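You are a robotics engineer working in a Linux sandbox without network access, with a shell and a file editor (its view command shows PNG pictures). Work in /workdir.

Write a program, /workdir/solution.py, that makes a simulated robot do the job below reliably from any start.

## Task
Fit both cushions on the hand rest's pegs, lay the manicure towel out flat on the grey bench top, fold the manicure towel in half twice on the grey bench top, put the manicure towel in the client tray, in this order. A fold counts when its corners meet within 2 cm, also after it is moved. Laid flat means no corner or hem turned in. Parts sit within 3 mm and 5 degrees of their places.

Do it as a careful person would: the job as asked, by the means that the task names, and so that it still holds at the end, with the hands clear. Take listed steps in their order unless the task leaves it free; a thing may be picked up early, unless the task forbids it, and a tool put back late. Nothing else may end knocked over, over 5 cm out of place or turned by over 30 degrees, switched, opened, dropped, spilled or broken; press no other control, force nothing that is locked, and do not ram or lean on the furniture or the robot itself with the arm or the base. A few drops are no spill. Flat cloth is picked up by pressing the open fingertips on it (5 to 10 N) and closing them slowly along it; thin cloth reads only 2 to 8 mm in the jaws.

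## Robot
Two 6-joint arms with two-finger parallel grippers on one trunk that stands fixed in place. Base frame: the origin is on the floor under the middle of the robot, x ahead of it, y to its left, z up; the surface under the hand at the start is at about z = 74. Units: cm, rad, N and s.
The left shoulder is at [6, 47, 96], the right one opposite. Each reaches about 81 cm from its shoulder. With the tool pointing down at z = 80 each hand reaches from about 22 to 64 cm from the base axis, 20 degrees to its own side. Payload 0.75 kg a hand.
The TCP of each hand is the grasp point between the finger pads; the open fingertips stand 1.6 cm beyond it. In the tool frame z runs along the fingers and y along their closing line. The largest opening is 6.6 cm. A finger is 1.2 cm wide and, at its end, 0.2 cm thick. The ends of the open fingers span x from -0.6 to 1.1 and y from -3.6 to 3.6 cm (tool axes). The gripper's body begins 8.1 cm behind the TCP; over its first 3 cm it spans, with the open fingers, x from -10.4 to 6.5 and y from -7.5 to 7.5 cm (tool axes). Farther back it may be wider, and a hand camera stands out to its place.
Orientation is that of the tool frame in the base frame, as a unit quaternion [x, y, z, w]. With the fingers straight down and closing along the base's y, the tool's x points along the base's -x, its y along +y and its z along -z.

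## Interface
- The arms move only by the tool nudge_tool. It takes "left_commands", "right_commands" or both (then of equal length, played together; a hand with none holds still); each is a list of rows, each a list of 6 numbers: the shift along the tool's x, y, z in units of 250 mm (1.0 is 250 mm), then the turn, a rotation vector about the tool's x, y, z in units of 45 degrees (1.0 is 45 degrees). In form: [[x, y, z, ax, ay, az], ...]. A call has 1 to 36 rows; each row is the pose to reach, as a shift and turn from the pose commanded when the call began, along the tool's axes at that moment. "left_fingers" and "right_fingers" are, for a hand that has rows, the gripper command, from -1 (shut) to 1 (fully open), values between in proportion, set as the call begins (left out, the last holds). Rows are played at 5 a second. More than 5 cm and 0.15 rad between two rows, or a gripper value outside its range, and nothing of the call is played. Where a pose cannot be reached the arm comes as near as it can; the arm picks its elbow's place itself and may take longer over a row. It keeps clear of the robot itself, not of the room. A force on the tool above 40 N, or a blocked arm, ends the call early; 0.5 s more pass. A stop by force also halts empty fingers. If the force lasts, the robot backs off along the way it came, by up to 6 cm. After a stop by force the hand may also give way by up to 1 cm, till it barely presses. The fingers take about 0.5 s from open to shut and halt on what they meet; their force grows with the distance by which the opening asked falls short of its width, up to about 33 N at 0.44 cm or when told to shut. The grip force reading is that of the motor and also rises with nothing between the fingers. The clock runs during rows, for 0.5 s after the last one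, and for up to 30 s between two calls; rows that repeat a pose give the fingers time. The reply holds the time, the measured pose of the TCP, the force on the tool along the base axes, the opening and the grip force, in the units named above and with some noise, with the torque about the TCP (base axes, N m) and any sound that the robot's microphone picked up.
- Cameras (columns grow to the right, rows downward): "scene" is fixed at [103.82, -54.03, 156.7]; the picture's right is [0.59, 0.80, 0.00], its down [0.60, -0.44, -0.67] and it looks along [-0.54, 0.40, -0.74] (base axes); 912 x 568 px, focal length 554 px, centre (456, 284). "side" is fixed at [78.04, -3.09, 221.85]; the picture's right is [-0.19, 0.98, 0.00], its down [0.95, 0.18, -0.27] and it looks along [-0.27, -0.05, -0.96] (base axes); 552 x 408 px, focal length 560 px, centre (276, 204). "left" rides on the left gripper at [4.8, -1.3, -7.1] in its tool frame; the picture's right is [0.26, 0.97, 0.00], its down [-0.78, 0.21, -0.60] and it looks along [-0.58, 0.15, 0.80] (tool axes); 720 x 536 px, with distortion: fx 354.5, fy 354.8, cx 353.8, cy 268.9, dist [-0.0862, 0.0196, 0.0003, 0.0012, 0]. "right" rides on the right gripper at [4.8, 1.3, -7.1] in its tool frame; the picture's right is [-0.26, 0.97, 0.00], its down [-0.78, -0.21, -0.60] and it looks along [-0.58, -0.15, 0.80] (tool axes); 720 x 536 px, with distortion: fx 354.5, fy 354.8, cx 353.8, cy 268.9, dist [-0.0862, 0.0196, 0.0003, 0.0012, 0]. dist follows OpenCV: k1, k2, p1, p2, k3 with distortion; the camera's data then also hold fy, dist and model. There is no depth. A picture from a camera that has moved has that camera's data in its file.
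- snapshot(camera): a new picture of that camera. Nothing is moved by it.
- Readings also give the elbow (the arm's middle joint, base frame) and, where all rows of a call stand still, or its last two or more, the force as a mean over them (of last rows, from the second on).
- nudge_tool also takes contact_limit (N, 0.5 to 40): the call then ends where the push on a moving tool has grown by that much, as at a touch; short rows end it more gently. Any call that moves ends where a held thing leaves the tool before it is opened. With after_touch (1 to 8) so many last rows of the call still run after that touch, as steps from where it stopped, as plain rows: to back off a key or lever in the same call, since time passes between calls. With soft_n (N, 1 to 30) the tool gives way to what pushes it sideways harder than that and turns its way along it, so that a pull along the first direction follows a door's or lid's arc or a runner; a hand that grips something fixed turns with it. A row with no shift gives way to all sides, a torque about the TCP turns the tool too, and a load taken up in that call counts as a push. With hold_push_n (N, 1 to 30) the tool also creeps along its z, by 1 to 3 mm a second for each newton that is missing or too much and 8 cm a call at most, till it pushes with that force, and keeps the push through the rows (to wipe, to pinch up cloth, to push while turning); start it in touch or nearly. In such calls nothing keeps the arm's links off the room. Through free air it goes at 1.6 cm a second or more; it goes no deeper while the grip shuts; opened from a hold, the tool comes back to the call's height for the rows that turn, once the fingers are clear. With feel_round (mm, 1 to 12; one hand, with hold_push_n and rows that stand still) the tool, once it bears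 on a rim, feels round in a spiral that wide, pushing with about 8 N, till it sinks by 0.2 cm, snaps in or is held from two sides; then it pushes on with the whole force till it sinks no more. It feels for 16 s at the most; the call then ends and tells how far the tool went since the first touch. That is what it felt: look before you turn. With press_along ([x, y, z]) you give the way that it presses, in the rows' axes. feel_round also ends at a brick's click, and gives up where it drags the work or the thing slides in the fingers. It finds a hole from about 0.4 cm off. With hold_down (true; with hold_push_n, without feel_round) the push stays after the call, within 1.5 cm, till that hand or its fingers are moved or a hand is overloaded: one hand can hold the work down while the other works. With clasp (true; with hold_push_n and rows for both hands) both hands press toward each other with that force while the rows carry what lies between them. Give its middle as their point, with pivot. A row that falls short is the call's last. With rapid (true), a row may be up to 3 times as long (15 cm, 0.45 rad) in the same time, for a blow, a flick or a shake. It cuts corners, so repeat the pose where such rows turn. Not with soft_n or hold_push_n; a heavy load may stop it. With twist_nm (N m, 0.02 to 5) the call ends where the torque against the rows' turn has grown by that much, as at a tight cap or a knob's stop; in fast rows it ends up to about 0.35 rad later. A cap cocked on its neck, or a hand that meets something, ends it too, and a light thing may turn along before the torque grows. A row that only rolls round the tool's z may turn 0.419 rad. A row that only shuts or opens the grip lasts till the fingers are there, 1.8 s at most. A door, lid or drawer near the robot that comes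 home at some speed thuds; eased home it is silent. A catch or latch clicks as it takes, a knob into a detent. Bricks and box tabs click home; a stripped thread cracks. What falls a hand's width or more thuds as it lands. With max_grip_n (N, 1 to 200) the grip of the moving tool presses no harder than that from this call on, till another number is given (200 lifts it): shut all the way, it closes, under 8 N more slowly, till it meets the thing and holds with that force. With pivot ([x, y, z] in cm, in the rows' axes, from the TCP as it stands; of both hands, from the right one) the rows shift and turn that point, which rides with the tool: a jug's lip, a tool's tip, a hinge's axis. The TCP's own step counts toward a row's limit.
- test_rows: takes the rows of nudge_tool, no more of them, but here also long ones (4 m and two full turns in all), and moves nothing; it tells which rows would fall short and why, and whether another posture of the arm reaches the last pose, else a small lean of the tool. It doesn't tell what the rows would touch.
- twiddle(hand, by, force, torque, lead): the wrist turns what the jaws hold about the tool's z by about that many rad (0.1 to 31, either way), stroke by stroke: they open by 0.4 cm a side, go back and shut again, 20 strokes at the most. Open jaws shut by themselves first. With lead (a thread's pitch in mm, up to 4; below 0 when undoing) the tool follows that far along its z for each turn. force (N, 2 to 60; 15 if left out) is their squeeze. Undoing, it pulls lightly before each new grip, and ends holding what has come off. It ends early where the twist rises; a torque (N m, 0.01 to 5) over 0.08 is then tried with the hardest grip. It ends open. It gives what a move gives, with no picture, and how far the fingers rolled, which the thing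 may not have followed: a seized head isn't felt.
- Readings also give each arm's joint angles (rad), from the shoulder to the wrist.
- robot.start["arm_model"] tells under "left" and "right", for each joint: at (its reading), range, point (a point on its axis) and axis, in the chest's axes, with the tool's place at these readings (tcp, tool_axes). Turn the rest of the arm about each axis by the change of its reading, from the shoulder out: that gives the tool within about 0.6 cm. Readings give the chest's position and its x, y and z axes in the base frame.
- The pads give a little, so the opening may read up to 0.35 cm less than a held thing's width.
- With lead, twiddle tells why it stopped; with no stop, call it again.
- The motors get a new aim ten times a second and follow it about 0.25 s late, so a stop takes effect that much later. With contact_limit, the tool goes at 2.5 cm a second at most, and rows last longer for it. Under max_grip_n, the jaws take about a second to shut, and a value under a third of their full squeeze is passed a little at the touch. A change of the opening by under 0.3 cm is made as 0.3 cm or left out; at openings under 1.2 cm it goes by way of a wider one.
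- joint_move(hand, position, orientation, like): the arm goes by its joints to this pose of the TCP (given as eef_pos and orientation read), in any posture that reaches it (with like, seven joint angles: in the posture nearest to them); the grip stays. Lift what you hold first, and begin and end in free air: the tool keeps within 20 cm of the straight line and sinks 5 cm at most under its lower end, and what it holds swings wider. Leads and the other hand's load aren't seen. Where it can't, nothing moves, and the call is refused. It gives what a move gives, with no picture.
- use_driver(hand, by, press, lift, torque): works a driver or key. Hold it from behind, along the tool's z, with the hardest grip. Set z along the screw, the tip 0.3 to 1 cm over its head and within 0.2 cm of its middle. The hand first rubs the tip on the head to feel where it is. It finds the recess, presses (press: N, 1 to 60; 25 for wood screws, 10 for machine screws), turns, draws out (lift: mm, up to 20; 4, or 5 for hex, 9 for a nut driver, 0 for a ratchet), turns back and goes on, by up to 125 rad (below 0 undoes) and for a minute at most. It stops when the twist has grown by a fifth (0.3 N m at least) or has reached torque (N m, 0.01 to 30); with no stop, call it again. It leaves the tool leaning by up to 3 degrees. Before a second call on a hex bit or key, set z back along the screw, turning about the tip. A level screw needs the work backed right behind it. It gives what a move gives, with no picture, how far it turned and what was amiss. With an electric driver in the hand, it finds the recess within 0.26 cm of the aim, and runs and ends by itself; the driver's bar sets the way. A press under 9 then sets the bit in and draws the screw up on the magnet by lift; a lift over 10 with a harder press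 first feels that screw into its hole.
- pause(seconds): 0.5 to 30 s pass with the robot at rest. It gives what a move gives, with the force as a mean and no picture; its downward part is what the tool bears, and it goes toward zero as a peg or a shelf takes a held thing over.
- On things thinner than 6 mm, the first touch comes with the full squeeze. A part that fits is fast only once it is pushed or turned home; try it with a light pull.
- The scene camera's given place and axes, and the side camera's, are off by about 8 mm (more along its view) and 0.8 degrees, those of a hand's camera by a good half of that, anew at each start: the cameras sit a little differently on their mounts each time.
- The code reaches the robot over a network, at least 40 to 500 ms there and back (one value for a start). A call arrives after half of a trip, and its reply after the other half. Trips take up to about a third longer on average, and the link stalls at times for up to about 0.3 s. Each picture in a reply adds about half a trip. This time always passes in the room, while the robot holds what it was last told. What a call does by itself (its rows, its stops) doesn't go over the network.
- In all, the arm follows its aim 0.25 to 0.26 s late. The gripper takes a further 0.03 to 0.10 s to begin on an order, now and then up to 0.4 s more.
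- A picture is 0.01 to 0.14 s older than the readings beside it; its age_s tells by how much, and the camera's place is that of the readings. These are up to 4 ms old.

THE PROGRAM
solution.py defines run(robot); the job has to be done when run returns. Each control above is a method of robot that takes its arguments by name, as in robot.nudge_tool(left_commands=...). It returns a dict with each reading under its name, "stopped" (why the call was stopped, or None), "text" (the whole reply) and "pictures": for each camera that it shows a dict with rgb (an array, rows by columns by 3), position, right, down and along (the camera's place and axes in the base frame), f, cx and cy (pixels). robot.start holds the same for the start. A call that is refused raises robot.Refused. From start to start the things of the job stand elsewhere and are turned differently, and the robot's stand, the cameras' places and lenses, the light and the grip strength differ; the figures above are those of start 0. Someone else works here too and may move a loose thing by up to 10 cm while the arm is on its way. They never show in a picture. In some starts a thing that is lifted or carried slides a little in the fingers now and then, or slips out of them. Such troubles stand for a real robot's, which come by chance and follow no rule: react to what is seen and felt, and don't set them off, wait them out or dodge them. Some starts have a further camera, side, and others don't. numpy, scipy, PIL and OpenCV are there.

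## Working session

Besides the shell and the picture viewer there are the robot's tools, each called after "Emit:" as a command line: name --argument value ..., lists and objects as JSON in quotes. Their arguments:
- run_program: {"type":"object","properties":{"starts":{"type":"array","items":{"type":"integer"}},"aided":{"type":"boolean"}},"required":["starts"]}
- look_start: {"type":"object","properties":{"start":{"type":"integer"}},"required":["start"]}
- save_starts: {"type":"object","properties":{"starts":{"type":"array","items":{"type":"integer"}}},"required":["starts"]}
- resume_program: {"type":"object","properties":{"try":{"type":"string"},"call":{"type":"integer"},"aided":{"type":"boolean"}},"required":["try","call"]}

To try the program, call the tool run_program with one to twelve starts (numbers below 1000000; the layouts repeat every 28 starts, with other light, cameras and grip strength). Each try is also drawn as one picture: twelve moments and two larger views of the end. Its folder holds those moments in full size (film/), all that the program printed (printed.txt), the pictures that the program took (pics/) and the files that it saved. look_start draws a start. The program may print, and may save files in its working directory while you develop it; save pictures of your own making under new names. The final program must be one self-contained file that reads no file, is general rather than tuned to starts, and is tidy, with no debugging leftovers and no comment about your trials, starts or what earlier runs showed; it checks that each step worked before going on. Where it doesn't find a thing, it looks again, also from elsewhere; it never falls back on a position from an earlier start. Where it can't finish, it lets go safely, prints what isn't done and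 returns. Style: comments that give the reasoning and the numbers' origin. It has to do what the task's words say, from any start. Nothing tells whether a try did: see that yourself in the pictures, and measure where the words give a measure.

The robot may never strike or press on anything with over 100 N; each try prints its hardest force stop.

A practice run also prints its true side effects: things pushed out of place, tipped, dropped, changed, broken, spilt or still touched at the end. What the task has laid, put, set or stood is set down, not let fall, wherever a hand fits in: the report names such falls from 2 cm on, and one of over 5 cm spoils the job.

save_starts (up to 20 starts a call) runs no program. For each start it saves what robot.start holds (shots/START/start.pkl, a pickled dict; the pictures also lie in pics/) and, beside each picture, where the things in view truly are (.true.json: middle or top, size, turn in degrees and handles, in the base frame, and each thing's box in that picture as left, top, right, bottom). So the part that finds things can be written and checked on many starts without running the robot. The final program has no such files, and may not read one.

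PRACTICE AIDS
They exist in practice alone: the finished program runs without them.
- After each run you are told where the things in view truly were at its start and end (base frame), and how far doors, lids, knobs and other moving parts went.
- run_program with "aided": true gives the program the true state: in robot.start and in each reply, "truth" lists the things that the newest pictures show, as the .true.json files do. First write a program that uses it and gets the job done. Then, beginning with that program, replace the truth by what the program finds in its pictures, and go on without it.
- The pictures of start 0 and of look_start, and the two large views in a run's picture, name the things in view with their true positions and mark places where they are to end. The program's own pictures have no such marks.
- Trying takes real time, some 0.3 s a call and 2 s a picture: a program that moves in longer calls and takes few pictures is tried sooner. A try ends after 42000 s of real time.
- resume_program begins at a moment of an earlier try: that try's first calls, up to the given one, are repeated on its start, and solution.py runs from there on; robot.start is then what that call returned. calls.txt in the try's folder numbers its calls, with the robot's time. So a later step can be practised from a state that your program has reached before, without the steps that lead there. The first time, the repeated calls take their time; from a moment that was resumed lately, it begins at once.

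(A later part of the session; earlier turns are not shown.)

```bash
cd /workdir; cat src/40_vision.py src/50_rig.py
```

```text
# ---------------------------------------------------------------- pictures

# A colour's excess over grey as a weighted sum of red, green and blue.  It is linear, so
# its half-way point across a blurred edge is the edge itself.
TINTS = {"cushion": (-0.6, 1.0, -0.4), "brass": (0.5, 0.5, -1.0), "towel": (0.4, -1.0, 0.6)}
DARK = 58       # fingers and deep shadows stay under this brightness; the bench is over 100
WORK_AREA = grid(np.arange(36, 70), np.arange(-60, 40), [BENCH_Z])  # mostly bare bench


def camera_pose(picture):
    axes = np.array([picture["right"], picture["down"], picture["along"]]).T
    return Pose(np.array(picture["position"], float), Rotation.from_matrix(axes).as_matrix())


class View:
    """One picture with its lens, its pose and its colours balanced on the grey bench."""

    def __init__(self, camera, picture, grey=None):
        self.camera = camera
        self.given = self.pose = camera_pose(picture)
        self.focal = np.array([picture["f"], picture.get("fy", picture["f"])])
        self.centre = np.array([picture["cx"], picture["cy"]])
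        self.dist = np.array(picture.get("dist", np.zeros(5)), float)
        rgb = np.asarray(picture["rgb"], np.float32)
        self.size = np.array(rgb.shape[1::-1])
        self.grey = self.bench_colour(rgb) if grey is None else grey
        self.rgb = rgb / self.grey
        smooth = cv2.GaussianBlur(self.rgb, (0, 0), 1.0)
        self.brightness = smooth.mean(-1)
        # Log ratios to green do not change with shade; the 6 calms the noise in the dark.
        logs = np.log(smooth + 6)
        self.red, self.blue = logs[..., 0] - logs[..., 1], logs[..., 2] - logs[..., 1]
        self.fingers = np.zeros(self.brightness.shape, np.uint8)

    def mark_fingers(self, tool, opening):
        """Note where the camera's own fingers show, with a margin."""
        for sign in (-1, 1):
            finger = np.r_[grid([-0.3, 1.0], [-0.1, 0.3], [1.7]), grid([-2.5, 2.3], [0.2, 3.0], [-4.5])]
            pixels = self.pixels(tool.apply((finger + [0, opening / 2, 0]) * [1, sign, 1]))[0]
            cv2.fillConvexPoly(self.fingers, cv2.convexHull(pixels.astype(np.int32)), 1)

    def bench_colour(self, rgb):
        pixels, seen = self.pixels(WORK_AREA)
        u, v = pixels[seen].round().astype(int).T
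        colours = cv2.GaussianBlur(rgb, (0, 0), 1.5)[v, u]
        colours = colours[colours.mean(1) > DARK]
        if len(colours) < 100:
            return np.ones(3, np.float32)
        return np.median(colours / colours.mean(1, keepdims=True), 0)

    def distort(self, ideal):
        k1, k2, p1, p2, k3 = self.dist
        x, y = ideal[..., 0], ideal[..., 1]
        r2 = np.minimum(x * x + y * y, 4)
        gain = 1 + r2 * (k1 + r2 * (k2 + r2 * k3))
        return np.stack([x * gain + 2 * p1 * x * y + p2 * (r2 + 2 * x * x),
                         y * gain + p1 * (r2 + 2 * y * y) + 2 * p2 * x * y], -1)

    def ideal(self, pixels):
        """Pixels as x/z and y/z of their rays, free of distortion."""
        seen = (np.asarray(pixels, float) - self.centre) / self.focal
        ideal = seen.copy()
        for _ in range(8):
            ideal += seen - self.distort(ideal)
        return ideal

    def pixels(self, points):
        """Where points show, and whether that is inside the picture."""
        local = self.pose.inverse().apply(points)
        pixels = self.distort(local[..., :2] / np.maximum(local[..., 2:], 1e-3))
        pixels = pixels * self.focal + self.centre
        return pixels, (local[..., 2] > 0) & ((pixels >= 1) & (pixels < self.size - 2)).all(-1)

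    def rays(self, pixels):
        ideal = self.ideal(pixels)
        return np.concatenate([ideal, np.ones_like(ideal[..., :1])], -1) @ self.pose.R.T

    def on_plane(self, pixels, height):
        """x and y of what pixels show, if it lies at a height over the bench."""
        rays = self.rays(pixels)
        drop = (BENCH_Z + height - self.pose.p[2]) / np.minimum(rays[..., 2:], -1e-3)
        return (self.pose.p + rays * drop)[..., :2]

    def mask(self, kind):
        """Pixels of one material; the bounds lie about half way from grey to its colour.

        As (red, blue) the towel is near (0.2, 0.33), a cushion (-0.29, -0.18), brass
        (0.25, -0.72) and the wooden floor (0.16, -0.26).
        """
        if kind == "towel":
            found = (self.red + self.blue > 0.22) & (self.blue > 0.1)
            found &= (self.fingers == 0) | (self.brightness > DARK)     # the fingers mirror it
        elif kind == "cushion":
            found = (self.red < -0.08) & (self.blue < -0.03) & (self.red + self.blue < -0.16)
            found &= self.red < 0.6 * self.blue
        else:
            found = self.blue + 0.6 * self.red < -0.27
        return cv2.morphologyEx(found.astype(np.uint8), cv2.MORPH_OPEN, np.ones((3, 3), np.uint8))

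    def contours(self, kind):
        found = cv2.findContours(self.mask(kind), cv2.RETR_EXTERNAL, cv2.CHAIN_APPROX_NONE)[0]
        return [c[:, 0].astype(float) for c in found if len(c) >= 30]

    def outline(self, kind, contour):
        """A contour moved onto the colour edge, and which of its points are true edges.

        Points next to a finger, a deep shadow or the picture's border are not.
        """
        tint = cv2.GaussianBlur(self.rgb @ np.float32(TINTS[kind]), (0, 0), 0.7)
        points, outward = snap_to_edge(contour, tint)
        true = sample(self.brightness, points + 5 * outward) > DARK
        return points, true & ((contour > 4) & (contour < self.size - 5)).all(1)

    def edge_points(self, kind, contours, hiding=None):
        """Up to about 200 true edge points of some contours, in ideal coordinates.

        Points next to a material that may be hiding this one are left out.
        """
        outlines = [self.outline(kind, contour) for contour in contours]
        points = np.concatenate([np.zeros((0, 2))] + [p[true] for p, true in outlines])
        if hiding:
            points = points[sample(cv2.dilate(self.mask(hiding), np.ones((17, 17))), points) == 0]
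        return self.ideal(points[::1 + len(points) // 200])


def sample(image, pixels):
    return map_coordinates(image, [pixels[..., 1], pixels[..., 0]], order=1, mode="nearest")


def snap_to_edge(contour, image):
    """Contour points moved to where the image falls off outward, and that outward direction."""
    points = gaussian_filter1d(contour, 1.5, axis=0, mode="wrap")
    along = unit(np.roll(points, -2, 0) - np.roll(points, 2, 0))
    outward = np.c_[-along[:, 1], along[:, 0]]
    steps = np.arange(-5, 5.1, 0.5)
    middles = (steps[1:] + steps[:-1]) / 2
    profile = sample(image, points[:, None] + steps[:, None] * outward[:, None])
    fall = np.maximum(-np.diff(profile), 0) * np.exp(-(middles / 4) ** 2)
    fall = np.maximum(fall - 0.4 * fall.max(1, keepdims=True), 0)
    offset = (fall * middles).sum(1) / (fall.sum(1) + 1e-9)
    return points + offset[:, None] * outward, outward


def fingertip_shape():
    """The last 3.6 cm of both open fingers in the tool frame, as fitted to their outline."""
    return [np.r_[grid([-0.14, 0.86], side * (MAX_OPENING / 2 + np.array([0, 0.18])), [1.6]),
                  grid([-1.37, 1.58], side * (MAX_OPENING / 2 + np.array([0.33, 1.72])), [-2.0])]
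            for side in (-1, 1)]


def rest_shape():
    """Plate and legs as boxes; the legs stand 3 mm lower than the plate, on 1 mm of felt."""
    length, width = REST_HALF
    legs = [grid([end * (length - 0.55), end * length], [-width, width], [0.1, PLATE_TOP - 0.3])
            for end in (-1, 1)]
    return [grid([-length, length], [-2.66, 2.66], [PLATE_TOP - 0.45, PLATE_TOP])] + legs


def cushion_shape():
    """A box with rounded corners and a domed top, as fitted to its outline."""
    half, height, corner, top, foot = np.array([4.27, 2.56]), 3.86, 0.92, 1.44, 0.26
    quarter = np.linspace(0, np.pi / 2, 5)
    rings = [(top * (1 - np.cos(a)), height - top * (1 - np.sin(a))) for a in quarter]
    rings += [(0, foot), (foot, 0)]
    points = [np.r_[sign * (half - corner + (corner - inset) * direction(a)), z]
              for inset, z in rings for a in quarter for sign in grid([-1, 1], [-1, 1])]
    return [np.array(points)]


FINGERTIP_SHAPE, REST_SHAPE, CUSHION_SHAPE = fingertip_shape(), rest_shape(), cushion_shape()


def outline_misfit(shape, in_camera, points, scale):
    """Distances, in hand-camera pixels, of edge points from the outline of convex parts."""
    distances = []
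    for part in shape:
        local = in_camera.apply(part)
        distances.append(hull_distance(local[:, :2] / np.maximum(local[:, 2:], 0.5), points))
    distances = 355 * np.array(distances)
    if scale > 2:
        return distances.min(0)
    # Close to the fit any part's edge will do: a leg's face can mirror the bench and vanish.
    return distances[np.abs(distances).argmin(0), np.arange(len(points))]


# ---------------------------------------------------------------- moving and looking

# Spreads of what the readings get wrong.  The tool lies 2 to 6 degrees off, mostly through
# the wrist's joints; the cameras' figures are the given ones.
JOINT_PRIOR = (np.radians([0, 0, 0, 0, 0, 0, 0.7, 0]),
               np.radians([1.2, 0.8, 1.0, 2.5, 2.0, 1.7, 0.6, 0.6]))
HAND_CAMERA_PRIOR = (0, np.array([0.25, 0.25, 0.45, 0.005, 0.005, 0.005]))
FIXED_CAMERA_PRIOR = (0, np.array([0.5, 0.5, 0.9, 0.009, 0.009, 0.009]))
PLACE_PRIOR = np.array([5.0, 5.0, 0.5])
SCALES = (25, 9, 4, 2, 1)   # pixels of misfit still trusted, from coarse to fine


class Rig:
    """The robot in true poses: readings and cameras corrected by what the pictures show."""

    def __init__(self, robot):
        self.robot = robot
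        self.arms = {hand: Arm(hand, robot.start) for hand in HANDS}
        self.fixed_cameras = [c for c in robot.start["pictures"] if c not in HANDS]
        self.priors, self.sightings, self.greys = {}, [], {}
        for hand in HANDS:
            self.priors[hand + " joints"] = JOINT_PRIOR
            self.priors[hand] = HAND_CAMERA_PRIOR
        self.priors.update({camera: FIXED_CAMERA_PRIOR for camera in self.fixed_cameras})
        self.values = {name: mean + 0 * spread for name, (mean, spread) in self.priors.items()}
        self.first_views = [self.view(*item) for item in robot.start["pictures"].items()]

    # -- cameras

    def camera_at(self, view):
        """The names of the values that a view's true pose depends on, and that function."""
        name, given = view.camera, view.given
        if name not in HANDS:
            return [name], lambda values: given @ small_pose(values[name])
        arm = self.arms[name]
        q = arm.joints(given @ arm.mount.inverse())

        def pose(values):
            tool = arm.pose_at(q + arm.joint_errors(q, values[name + " joints"]))
            return tool @ arm.mount @ small_pose(values[name])
        return [name, name + " joints"], pose

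    def place_view(self, view):
        view.pose = self.camera_at(view)[1](self.values)
        return view

    def view(self, camera, picture):
        view = View(camera, picture, self.greys.get(camera))
        self.greys[camera] = view.grey
        self.place_view(view)
        if camera in HANDS:
            view.mark_fingers(self.pose(camera), self.arms[camera].opening)
        return view

    def look(self, camera):
        return self.view(camera, self.robot.snapshot(camera=camera)["pictures"][camera])

    def add_thing(self, name, place):
        self.values[name] = np.array(place, float)
        self.priors[name] = (self.values[name].copy(), PLACE_PRIOR)

    def sighting(self, view, name, shape, points):
        """The fit's term for edge points of a thing that stands on the bench."""
        names, camera = self.camera_at(view)
        whole, outermost = [np.concatenate(shape)], points[hull_distance(points, points) > -0.005]

        def misfit(values, scale):
            in_camera = camera(values).inverse() @ flat_pose(values[name])
            if scale > 8:   # far from the fit, a part's inner edge would mislead it
                return outline_misfit(whole, in_camera, outermost, scale)
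            return outline_misfit(shape, in_camera, points, scale)
        return names + [name], misfit

    def refit(self, scales=SCALES):
        robust_fit(self.sightings, self.values, self.priors, scales)

    # -- poses

    def pose(self, hand):
        arm = self.arms[hand]
        return arm.true_pose(arm.read, self.values[hand + " joints"])

    def tips(self, hand):
        return self.pose(hand).apply(TIP)

    def aim(self, hand):
        """Where a hand's next move begins: where it is, or where it presses toward."""
        arm = self.arms[hand]
        read = arm.pose_at(arm.aim) if arm.pressing else arm.read
        return arm.true_pose(read, self.values[hand + " joints"])

    def gaze(self, hand, target, heading, lean, distance):
        """The tool pose whose camera sees a point in the gap between the open fingers."""
        axes, mount = tool_axes(heading, lean), self.arms[hand].mount
        return Pose(target - axes @ (mount.p + distance * mount.R[:, 2]), axes)

    # -- moves

    def play(self, paths, grips=None, pressing=False, **options):
        """Follow equally long lists of true poses; False if a force stopped it."""
        length = len(next(iter(paths.values())))
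        for first in range(0, length, MAX_ROWS):
            call = {hand + "_commands": self.rows(hand, path[first:first + MAX_ROWS])
                    for hand, path in paths.items()}
            reply = self.send(call, grips if first == 0 else None, options)
            if reply["stopped"]:
                return False
            for hand in paths:
                self.arms[hand].pressing = pressing
        return True

    def rows(self, hand, path):
        """Rows for true poses, each joint led by its friction in the way that it turns."""
        arm, errors = self.arms[hand], self.values[hand + " joints"]
        if not arm.pressing:
            arm.aim = arm.joints(arm.read)
        to_rows = arm.pose_at(arm.aim + arm.lag).inverse()
        rows = []
        for pose in path:
            q = arm.joints(pose)
            q = q - arm.joint_errors(q, errors)
            arm.lag = np.clip(arm.lag + 8 * (q - arm.aim), -FRICTION, FRICTION)
            arm.aim = q
            step = to_rows @ arm.pose_at(q + arm.lag)
            rows.append(np.r_[step.p / 25, rotvec(step.R) / (np.pi / 4)].tolist())
        return rows

    def send(self, call, grips, options):
        for hand, opening in (grips or {}).items():
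            call[hand + "_fingers"] = float(np.clip(2 * opening / MAX_OPENING - 1, -1, 1))
        try:
            reply = self.robot.nudge_tool(**call, **options)
        except self.robot.Refused as refusal:
            raise Failed(f"a move was refused: {refusal}") from refusal
        for arm in self.arms.values():
            arm.update(reply)
            if reply["stopped"] and arm.name + "_commands" in call:
                # A stop sets the command to where the tool is.
                arm.pressing, arm.lag = False, np.zeros(6)
        return reply

    def hold(self, hands, rows, grips=None, **options):
        """Keep the command as it is for some rows, to let fingers or cloth come to rest."""
        return self.send({hand + "_commands": [[0.0] * 6] * rows for hand in hands}, grips, options)

    def grip(self, hand, opening, **options):
        self.hold([hand], 2, {hand: opening}, **options)

    def paths(self, routes, speed):
        """Rows along each hand's list of poses, in step, starting and ending gently."""
        routes = {hand: [self.aim(hand)] + list(route) for hand, route in routes.items()}
        legs = np.max([[max(norm(b.p - a.p) / min(speed, ROW_SHIFT),
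                            norm(rotvec(a.R.T @ b.R)) / ROW_TURN, 1e-3)
                        for a, b in zip(route, route[1:])] for route in routes.values()], axis=0)
        ends = np.r_[0, np.cumsum(legs)]
        count = int(np.ceil(ends[-1])) + 2 * (ends[-1] > 2)
        pace = np.minimum(np.minimum(np.arange(1, count + 1), np.arange(count, 0, -1)) / 3, 1)
        marks = np.interp(ends[-1] * np.cumsum(pace) / pace.sum(), ends, np.arange(len(ends)))
        index = np.minimum(marks.astype(int), len(legs) - 1)
        return {hand: [route[i].towards(route[i + 1], mark - i) for i, mark in zip(index, marks)]
                for hand, route in routes.items()}

    def follow(self, routes, speed=ROW_SHIFT, **options):
        """Straight lines through lists of poses, at `speed` cm a row."""
        if not self.play(self.paths(routes, speed), **options):
            raise Failed("a move was stopped by a force")

    def move(self, hand, *poses, **options):
        self.follow({hand: poses}, **options)

    def travel(self, goals, **options):
        """Through free air, turning the way that the joints' ranges allow."""
        routes = {}
        for hand, goal in goals.items():
            arm, start = self.arms[hand], self.aim(hand)
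            q0, q1 = arm.joints(start), arm.joints(goal)
            routes[hand] = []
            for share in np.linspace(0, 1, 7)[1:]:
                by_joints = arm.pose_at(q0 + share * (q1 - q0))
                straight = Pose(start.p + share * (goal.p - start.p), by_joints.R)
                routes[hand].append(straight if arm.ease(straight) > 0 else by_joints)
        self.follow(routes, **options)

    def settle(self, hand, pose, within=0.1):
        """Go to a pose in free air and take out what friction leaves of the way.

        The height may be three times as far off: the shoulder has the most friction.
        """
        for _ in range(6):
            if norm((self.pose(hand).p - pose.p) / [1, 1, 3]) < within:
                return
            self.move(hand, pose, speed=1.5)

    def rise(self, hands, height, **options):
        """Straight up until the fingertips are at least this high over the bench."""
        lifts = {hand: BENCH_Z + height - self.aim(hand).apply(TIP)[2] for hand in hands}
        routes = {hand: [self.aim(hand).shifted(lift * UP)]
                  for hand, lift in lifts.items() if lift > 0.3}
        if routes:
            self.follow(routes, **options)

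    def park(self, hands=HANDS):
        """Out of the way on the hand's own side, open, above everything on the bench."""
        self.rise(hands, 14)
        self.travel({hand: tip_pose([30, 36 * side(hand), BENCH_Z + 24], tool_axes(0))
                     for hand in hands}, grips={hand: MAX_OPENING for hand in hands})


def side(hand):
    return 1 if hand == "left" else -1


def other(hand):
    return "right" if hand == "left" else "left"


def bearing(rig, hand, point):
    """The heading from a hand's shoulder to a point."""
    return angle_of(np.asarray(point)[:2] - rig.arms[hand].shoulder[:2])


def hand_points(opening):
    """Points on the fingers and on the underside of the gripper's body (given), tool frame."""
    points = [grid(np.linspace(-10.4, 6.5, 8), np.linspace(-7.5, 7.5, 7), [-8.1])]
    for z in np.linspace(1.6, -6.5, 7):
        back = 1.6 - z      # the taper of the fingertips, carried on
        outer = opening / 2 + 0.18 + 0.43 * back
        points.append(grid([-0.14 - 0.34 * back, 0.86 + 0.2 * back], [-outer, outer], [z]))
    return np.concatenate(points)


def clearance(pose, opening, obstacles):
    """The least distance from a hand to boxes, each given by its place, half sizes and height."""
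    points = pose.apply(hand_points(opening))
    return min([10.0] + [box_distance(flat_pose(place).inverse().apply(points), [*half, height]).min()
                         for place, half, height in obstacles])
```

```bash
cd /workdir; cat src/60_survey.py src/70_cushions.py
```

```text
# ---------------------------------------------------------------- finding things

SEARCH_AREA = (np.array([18.0, -75.0]), np.array([75.0, 62.0]))    # what the hands can reach


def blobs(view, kind, height):
    """Patches of a material in the search area: contour, its place on the bench and area."""
    found = []
    for contour in view.contours(kind):
        points = view.on_plane(contour, height)
        if ((points > SEARCH_AREA[0] - 5) & (points < SEARCH_AREA[1] + 5)).all():
            found.append((contour, points, cv2.contourArea(points.astype(np.float32))))
    return found


def oblong(points):
    """Place (x, y, yaw of the long side) and size of the smallest rectangle round points."""
    middle, size, degrees = cv2.minAreaRect(np.asarray(points, np.float32))
    yaw = np.radians(degrees) + (np.pi / 2 if size[1] > size[0] else 0)
    return np.array([*middle, wrap(yaw, np.pi)]), np.array(sorted(size, reverse=True))


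def views_from_anywhere(rig):
    """The fixed cameras' views, then hand cameras' views from place after place."""
    for camera in rig.fixed_cameras:
        yield rig.look(camera)
    for x, y in ((42, 25), (42, -25), (50, 8), (50, -8), (50, 40), (50, -45)):
        hand = "left" if y > 0 else "right"
        rig.park([other(hand)])
        rig.rise([hand], 14)
        heading = angle_of(np.array([x, y]) - rig.arms[hand].shoulder[:2]) / 2
        rig.travel({hand: rig.gaze(hand, at_height((x, y), 0), heading, -0.1, 36)},
                   grips={hand: MAX_OPENING})
        yield rig.look(hand)


def find_rest(views):
    """A rough place of the hand rest from the first view that shows most of it."""
    for view in views:
        for _, points, area in sorted(blobs(view, "brass", PLATE_TOP - 0.5), key=lambda b: -b[2]):
            place, size = oblong(points)
            if area > 55 and 14 < size[0] < 25 and size[1] < 13:
                return place
    raise Failed("the hand rest is not to be seen")


def rest_edges(rig, view):
    """Edge points of the brass near the rest's place, but for those next to a cushion."""
    middle = rig.values["rest"][:2]
    contours = [contour for contour, points, area in blobs(view, "brass", PLATE_TOP - 0.5)
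                if norm(points.mean(0) - middle) < 13 and area > 1]
    return view.edge_points("brass", contours, hiding="cushion")


def sight_rest(rig, view):
    """Add what a view shows of the rest's outline to the calibration."""
    points = rest_edges(rig, view)
    if len(points) > 30:
        rig.sightings.append(rig.sighting(view, "rest", REST_SHAPE, points))
    return len(points) > 30


def rest_offset(rig, view):
    """How many cm the rest's outline in a view lies from where it is expected; None if hidden."""
    points = rest_edges(rig, view)
    if len(points) < 30:
        return None
    misfit = rig.sighting(view, "rest", REST_SHAPE, points)[1](rig.values, 2)
    distance = norm(view.pose.p - at_height(rig.values["rest"], PLATE_TOP))
    return np.percentile(np.abs(misfit), 65) * distance / 355


def track_rest(rig, views):
    """Fit the rest's place anew, for it stands loose; whether the views agree with it."""
    edges = [(view, rest_edges(rig, view)) for view in views]
    terms = [rig.sighting(view, "rest", REST_SHAPE, points) for view, points in edges if len(points) > 30]
    before = rig.values["rest"]  # DEBUG
    robust_fit(terms, rig.values, {"rest": (rig.values["rest"], PLACE_PRIOR)}, SCALES)
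    offsets = [offset for offset in (rest_offset(rig, view) for view in views) if offset is not None]
    log("track", rig.values["rest"] - before, offsets)  # DEBUG
    return bool(offsets) and max(offsets) < 0.4


def sight_fingertips(rig, hand, views):
    """Add the open fingertips' outline, which tells how the camera sits on the hand.

    The fingers are dark in every view, shadows only in some.
    """
    view, mount = views[0], rig.arms[hand].mount
    brightest = np.max([v.brightness for v in views], axis=0)
    local = mount.inverse().apply(grid([TIP[0]], [-MAX_OPENING / 2, MAX_OPENING / 2], [TIP[2]]))
    tips = local[:, :2] / local[:, 2:] * view.focal + view.centre
    contours = cv2.findContours((brightest < 90).astype(np.uint8), cv2.RETR_EXTERNAL,
                                cv2.CHAIN_APPROX_NONE)[0]
    points = np.concatenate([snap_to_edge(c[:, 0].astype(float), -brightest)[0]
                             for c in contours if len(c) > 300])
    points = view.ideal(points[norm(points[:, None] - tips).min(1) < 90][::3])
    rig.sightings.append(([hand], lambda values, scale: outline_misfit(
        FINGERTIP_SHAPE, (mount @ small_pose(values[hand])).inverse(), points, 5)))


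def seat_frame(rig):
    """The rest's middle on the plate, and the heading along it away from the left arm."""
    x, y, yaw = rig.values["rest"]
    away = angle_of(np.array([x, y]) - rig.arms["left"].shoulder[:2])
    return at_height((x, y), PLATE_TOP), away + wrap(yaw - away, np.pi)


def study_rest(rig, hand, stations):
    """Look at the rest from (heading, lean in degrees, distance), as near to that as is easy."""
    arm, views = rig.arms[hand], []
    for heading, lean, distance in stations:
        middle = at_height(rig.values["rest"][:2], PLATE_TOP)
        poses = (rig.gaze(hand, middle, heading, np.radians(lean + more), distance + 0.4 * more)
                 for more in range(0, 40, 5))
        pose = next((p for p in poses if arm.ease(p) > 0.4 and p.apply(TIP)[2] > BENCH_Z + 11
                     and p.p[0] > 24), None)
        if pose is None:
            continue
        rig.travel({hand: pose})
        views.append(rig.look(hand))
        if sight_rest(rig, views[-1]) and len(views) == 1:
            rig.refit((25, 9))
    if len(views) < 3:
        raise Failed(f"the {hand} hand cannot get a view of the hand rest")
    return views


def calibrate(rig):
    """Find the rest, and fit the errors of both arms and all cameras to its known outline."""
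    rig.add_thing("rest", find_rest(chain(rig.first_views, views_from_anywhere(rig))))
    rig.park(["right"])
    along = seat_frame(rig)[1]
    # Views from all round tell the wrist's errors from the camera's; the last ones are in the
    # posture that fits the cushions, where the errors matter most.
    stations = [(90, 0, 28), (135, 0, 28), (170, 0, 25), (90, 20, 30), (60, -18, 27),
                (0, 0, 25), (-30, 5, 25), (0, 20, 24)]
    views = study_rest(rig, "left", [(along + np.radians(a), b, c) for a, b, c in stations])
    sight_fingertips(rig, "left", views + [v for v in rig.first_views if v.camera == "left"])
    rig.refit()
    for back in (8.0, 1.0):
        middle, along = seat_frame(rig)
        pose = tip_pose(middle + np.r_[-back * direction(along), 5.5], tool_axes(along, 0.35))
        if rig.arms["left"].ease(pose) > 0:
            rig.travel({"left": pose})
            sight_rest(rig, rig.look("left"))
    rig.park(["left"])
    across = angle_of(rig.values["rest"][:2] - rig.arms["right"].shoulder[:2])
    stations = [(0, 10, 38), (25, 0, 32), (0, -5, 30), (-22, 5, 34), (15, 25, 48)]
    views = study_rest(rig, "right", [(across + np.radians(a), b, c) for a, b, c in stations])
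    sight_fingertips(rig, "right", views + [v for v in rig.first_views if v.camera == "right"])
    rig.park(["right"])
    for camera in rig.fixed_cameras:
        sight_rest(rig, rig.look(camera))
    rig.refit()


# ---------------------------------------------------------------- the cushions

GRIP_HEIGHT = 1.3       # fingertips over a cushion's underside: on its straight sides
HELD_WIDTH = (3.6, 5.4)     # what the jaws read on a cushion; it gives by about 0.9
CUSHION_HALF = (CUSHION[0] / 2, CUSHION[1] / 2)
CARRY_HEIGHT = PLATE_TOP + PEG_HEIGHT + GRIP_HEIGHT + 2.0
SEATS = (1, -1)         # the far one first, so that the hand need not reach over a cushion

HELD_BIAS = 0.13        # a squeezed cushion's outline puts it this much too near the camera
# The holes catch the pegs from about 1.5 mm off: aim at the middle, then on rings that far apart.
PECKS = [np.zeros(2)] * 2 + [radius * direction(2 * np.pi * (k * 3 % count) / count)
                             for radius, count in ((0.15, 7), (0.3, 10)) for k in range(count)]

# How far a pose may differ from the guess: shift, turn, and the share of the width.
STANDING = np.array([5.0, 5.0, 0.3, 0.01, 0.01, 0.5, 0.01])
HELD = np.array([0.6, 0.2, 0.3, 0.01, 0.06, 0.03, 0.2])     # it can slide and swing in the jaws
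SEATED = np.array([0.5, 0.5, 1.0, 0.05, 0.1, 0.05, 0.01])


def rest_obstacle(rig, height=PLATE_TOP + CUSHION[2]):
    return rig.values["rest"], REST_HALF, height


def seat_pose(rig, seat):
    """Where a cushion's underside belongs; seat +1 is the one farther from the left arm."""
    middle, along = seat_frame(rig)
    return Pose(middle + np.r_[seat * SEAT_OFFSET * direction(along), 0], about_z(along))


def spot_cushions(rig, view, seated):
    """Rough places of the loose cushions in a view, best seen first."""
    places = []
    for contour, points, area in sorted(blobs(view, "cushion", CUSHION[2] / 2), key=lambda b: -b[2]):
        raised = view.on_plane(contour, PLATE_TOP + CUSHION[2] / 2).mean(0)
        if area > 18 and all(norm(raised - seat_pose(rig, s).p[:2]) > 3 for s in seated):
            places.append(oblong(points)[0])
    return places


def nearest_green(view, cushion):
    """The green patch that is nearest to where a cushion would show, in a list if there is one."""
    target = tuple(view.pixels(cushion.apply([0, 0, CUSHION[2] / 2]))[0])
    contours = [c for c in view.contours("cushion") if len(c) > 100]
    return sorted(contours, key=lambda c: cv2.pointPolygonTest(c.astype(np.float32), target, True))[-1:]


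def fit_cushion_outline(view, guess, spread, others=()):
    """A cushion's pose from its outline near a guess, and the misfit in pixels.

    Edge points that may belong to other cushions, given by their poses, are left out.
    """
    points = view.edge_points("cushion", nearest_green(view, guess))
    for pose in others:
        points = points[outline_misfit(CUSHION_SHAPE, view.pose.inverse() @ pose, points, 9) > 6]
    if len(points) < 40:
        return guess, np.inf
    in_camera = view.pose.inverse() @ guess

    def misfit(values, scale):
        change = values["change"]
        shape = [CUSHION_SHAPE[0] * [1, 1 + change[6], 1]]
        return outline_misfit(shape, in_camera @ small_pose(change[:6]), points, scale)
    values = {"change": np.zeros(7)}
    robust_fit([(["change"], misfit)], values, {"change": (0, spread)}, (25, 6, 2))
    return guess @ small_pose(values["change"][:6]), np.percentile(np.abs(misfit(values, 2)), 65)


def measure_standing(view, guess):
    """The pose of the cushion that stands near a guess, whose turn may be far off."""
    guesses = [guess] + [flat_pose(oblong(view.on_plane(c, CUSHION[2] / 2))[0])
                         for c in nearest_green(view, guess)]
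    for turn in (0, np.pi / 3, -np.pi / 3):
        for start in guesses:
            pose, misfit = fit_cushion_outline(view, start @ flat_pose([0, 0, turn], 0), STANDING)
            if misfit < 2.5 and abs(pose.p[2] - BENCH_Z) < 0.8:
                return flat_pose([*pose.p[:2], angle_of(pose.R[:, 0])], pose.p[2])
    raise Failed("no upright cushion is where it was seen")


def measure_held(rig, view, held, seated):
    """The held cushion's pose in the tool frame."""
    if rig.arms["left"].opening < HELD_WIDTH[0]:
        raise Failed("the cushion has slipped out of the fingers")
    tool = rig.pose("left")
    pose, misfit = fit_cushion_outline(view, tool @ held, HELD, [seat_pose(rig, s) for s in seated])
    if misfit > 8:
        raise Failed("the cushion is not to be seen in the fingers")
    return tool.inverse() @ pose


def plan_cushion_grip(rig, cushion, seat, obstacles):
    """The grip that suits both a cushion's place and its seat: score, tool pose, held pose."""
    arm, options = rig.arms["left"], []
    for turn in (0, np.pi):
        turned = cushion @ flat_pose([0, 0, turn], 0)
        for lean in np.radians([20, 10, 30, 0, 40]):
            held = tip_pose(GRIP_HEIGHT * UP, tool_axes(0, lean)).inverse()
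            grip, seated = turned @ held.inverse(), seat_pose(rig, seat) @ held.inverse()
            ease = min(arm.ease(pose.shifted(lift * UP))
                       for pose, lift in ((grip, 0), (grip, 11), (seated, 0), (seated, 5)))
            room = clearance(grip, MAX_OPENING, obstacles)
            options.append((min(ease, 0.6) + min(room, 1.5) / 2 - 0.3 * abs(lean - 0.33)
                            - 9 * (ease < 0), grip, held))
    return max(options, key=lambda option: option[0])


def grip_cushion(rig, grip):
    """From over a cushion, come down round it and shut the jaws."""
    rig.settle("left", grip.shifted(3.0 * UP), 0.15)
    rig.move("left", grip, speed=1.0)
    rig.settle("left", grip, 0.15)
    rig.grip("left", 0)
    if not HELD_WIDTH[0] < rig.arms["left"].opening < HELD_WIDTH[1]:
        raise Failed(f"the jaws closed to {rig.arms['left'].opening} cm, not on the cushion")


def pick_cushion(rig, seat, seated):
    """Find a loose cushion and grip it; its pose in the tool frame."""
    places = next(filter(None, (spot_cushions(rig, v, seated) for v in views_from_anywhere(rig))), None)
    if places is None:
        raise Failed("no loose cushion is to be seen")
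    rest = rest_obstacle(rig, PLATE_TOP + (CUSHION[2] if seated else PEG_HEIGHT))
    choices = [(flat_pose(place), [rest] + [(p, CUSHION_HALF, CUSHION[2]) for p in places if p is not place])
               for place in places]
    cushion, obstacles = max(choices, key=lambda c: plan_cushion_grip(rig, c[0], seat, c[1])[0])
    rig.rise(["left"], 12)
    heading = angle_of(cushion.p - rig.arms["left"].shoulder)
    rig.travel({"left": rig.gaze("left", cushion.p + 2 * UP, heading, 0, 26)},
               grips={"left": MAX_OPENING})
    # Each look is closer than the last, and shows whether somebody has moved it meanwhile.
    for lift in (9.0, 3.4, None):
        before, cushion = cushion, measure_standing(rig.look("left"), cushion)
        score, grip, held = plan_cushion_grip(rig, cushion, seat, obstacles)
        if score < -5:
            raise Failed("the cushion is out of reach")
        if lift is not None:
            rig.travel({"left": grip.shifted(lift * UP)})
    if norm(cushion.p - before.p) > 1.5:
        raise Failed("the cushion has been moved")
    grip_cushion(rig, grip)
    return held


def peck(rig, home):
    """Lower the held cushion onto the pegs with a few newtons; whether it went over them.

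    Nothing slides while it bears, so the loose rest is not dragged.
    """
    rig.settle("left", home.shifted((PEG_HEIGHT + 1.0) * UP), 0.25)
    rig.settle("left", home.shifted((PEG_HEIGHT + 0.4) * UP), 0.08)
    over = rig.pose("left").p - home.p  # DEBUG
    rig.move("left", home.shifted(-0.2 * UP), speed=0.35, pressing=True)
    down = rig.pose("left").p - home.p  # DEBUG
    if PEG_HEIGHT - 0.45 < rig.pose("left").p[2] - home.p[2] < PEG_HEIGHT - 0.05:
        # The pegs' chamfers have caught the holes' rims: a wiggle breaks the friction there.
        rig.play({"left": [Pose(home.p - 0.4 * UP, about_z(turn) @ home.R)
                           for turn in np.repeat([0.04, -0.04, 0.04, -0.04, 0], 2)]}, pressing=True)
    log("  over", over, "down", down, "then", rig.pose("left").p - home.p, rig.robot.n, rig.arms["left"].force)  # DEBUG
    return rig.pose("left").p[2] - home.p[2] < PEG_HEIGHT - 0.45


def push_on_pegs(rig, seat, held, seated):
    """Carry the held cushion over its pegs, find them and press it home."""
    rig.rise(["left"], GRIP_HEIGHT + 1.2, speed=1.0)
    held = measure_held(rig, rig.look("left"), held, [])
    rig.rise(["left"], CARRY_HEIGHT + (CUSHION[2] - PEG_HEIGHT if seated else 0))
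    over = seat_pose(rig, seat) @ held.inverse()
    rig.travel({"left": over.shifted((rig.pose("left").p[2] - over.p[2]) * UP)})
    for count, offset in enumerate(PECKS):
        target = seat_pose(rig, seat) @ flat_pose([*(offset - [HELD_BIAS, 0]), 0], 0)
        rig.move("left", (target @ held.inverse()).shifted((PEG_HEIGHT + 1.0) * UP), speed=1.5)
        if count % 3 == 0:
            view = rig.look("left")
            held = measure_held(rig, view, held, seated)
            offsets = [rest_offset(rig, v) or 0 for v in (view, rig.look("scene"))]
            log("rest offsets", offsets)  # DEBUG
            if max(offsets) > 0.9:
                raise Failed("the hand rest has been moved")
        home = target @ held.inverse()
        if not peck(rig, home):
            continue
        # The arm gives by 1 cm for 5 to 15 N, by its posture.
        rig.play({"left": [home.shifted(-depth * UP) for depth in (0.6, 0.9, 1.2, 1.2, 1.2, 0.7, 0.2)]},
                 pressing=True)
        held = measure_held(rig, rig.look("left"), held, seated)
        gap = (rig.pose("left") @ held).p[2] - target.p[2]
        log("in grip", (rig.pose("left") @ held).p - target.p, "pecks", count + 1)  # DEBUG
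        if gap < -0.8:
            raise Failed("the hand rest is not under the cushion")
        if gap < 0.5:
            return
    raise Failed("the cushion does not go onto its pegs")


def fit_cushion(rig, seat, seated):
    """Fit one cushion, or else set it down again where it was taken from."""
    held = pick_cushion(rig, seat, seated)
    taken_at = rig.pose("left")
    try:
        push_on_pegs(rig, seat, held, seated)
    except Failed:
        if rig.arms["left"].opening > HELD_WIDTH[0]:
            rig.rise(["left"], CARRY_HEIGHT + CUSHION[2], speed=1.5)
            rig.travel({"left": taken_at.shifted((rig.pose("left").p[2] - taken_at.p[2]) * UP)})
            rig.move("left", taken_at, speed=1.0)
        raise
    finally:
        rig.grip("left", MAX_OPENING)
        rig.rise(["left"], 14, speed=1.5)


def view_rest(rig):
    """The left hand's views of the rest, along it and from the side."""
    middle, along = seat_frame(rig)
    rig.rise(["left"], 14)
    views = []
    for heading in (along, along + np.pi / 2):
        poses = (rig.gaze("left", middle, heading, np.radians(lean), 26) for lean in (10, 20, 0, 30))
        pose = max(poses, key=lambda p: min(rig.arms["left"].ease(p), 0.5) - 9 * (p.p[0] < 22))
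        rig.travel({"left": pose}, grips={"left": MAX_OPENING})
        views.append(rig.look("left"))
    return views


def seated_cushions(rig):
    """The seats that bear a cushion within the task's 3 mm and 5 degrees."""
    views = view_rest(rig)
    if not track_rest(rig, views):
        rig.park(["left"])
        rig.values["rest"] = find_rest(views_from_anywhere(rig))
        views = view_rest(rig)
        if not track_rest(rig, views):
            raise Failed("the hand rest's outline is not to be made out")
    seated = []
    for seat in SEATS:
        pose, misfit = fit_cushion_outline(views[-1], seat_pose(rig, seat), SEATED,
                                           [seat_pose(rig, -seat)])
        off = seat_pose(rig, seat).inverse() @ pose
        log("seat", seat, off.p, np.degrees(rotvec(off.R)), misfit)  # DEBUG
        # On its pegs it cannot be aside, so only height and tilt are judged closely.
        if misfit < 4 and norm(off.p[:2]) < 1.0 and off.p[2] < 0.3 and norm(rotvec(off.R)) < 0.087:
            seated.append(seat)
    return seated


def fit_cushions(rig):
    seated = []
    for _ in range(7):
        try:
            fit_cushion(rig, next(s for s in SEATS if s not in seated), seated)
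        except Failed as trouble:
            print("Trying again:", trouble)
        seated = seated_cushions(rig)
        if len(seated) == len(SEATS):
            return
    raise Failed(f"only {len(seated)} of the two cushions could be fitted")
```

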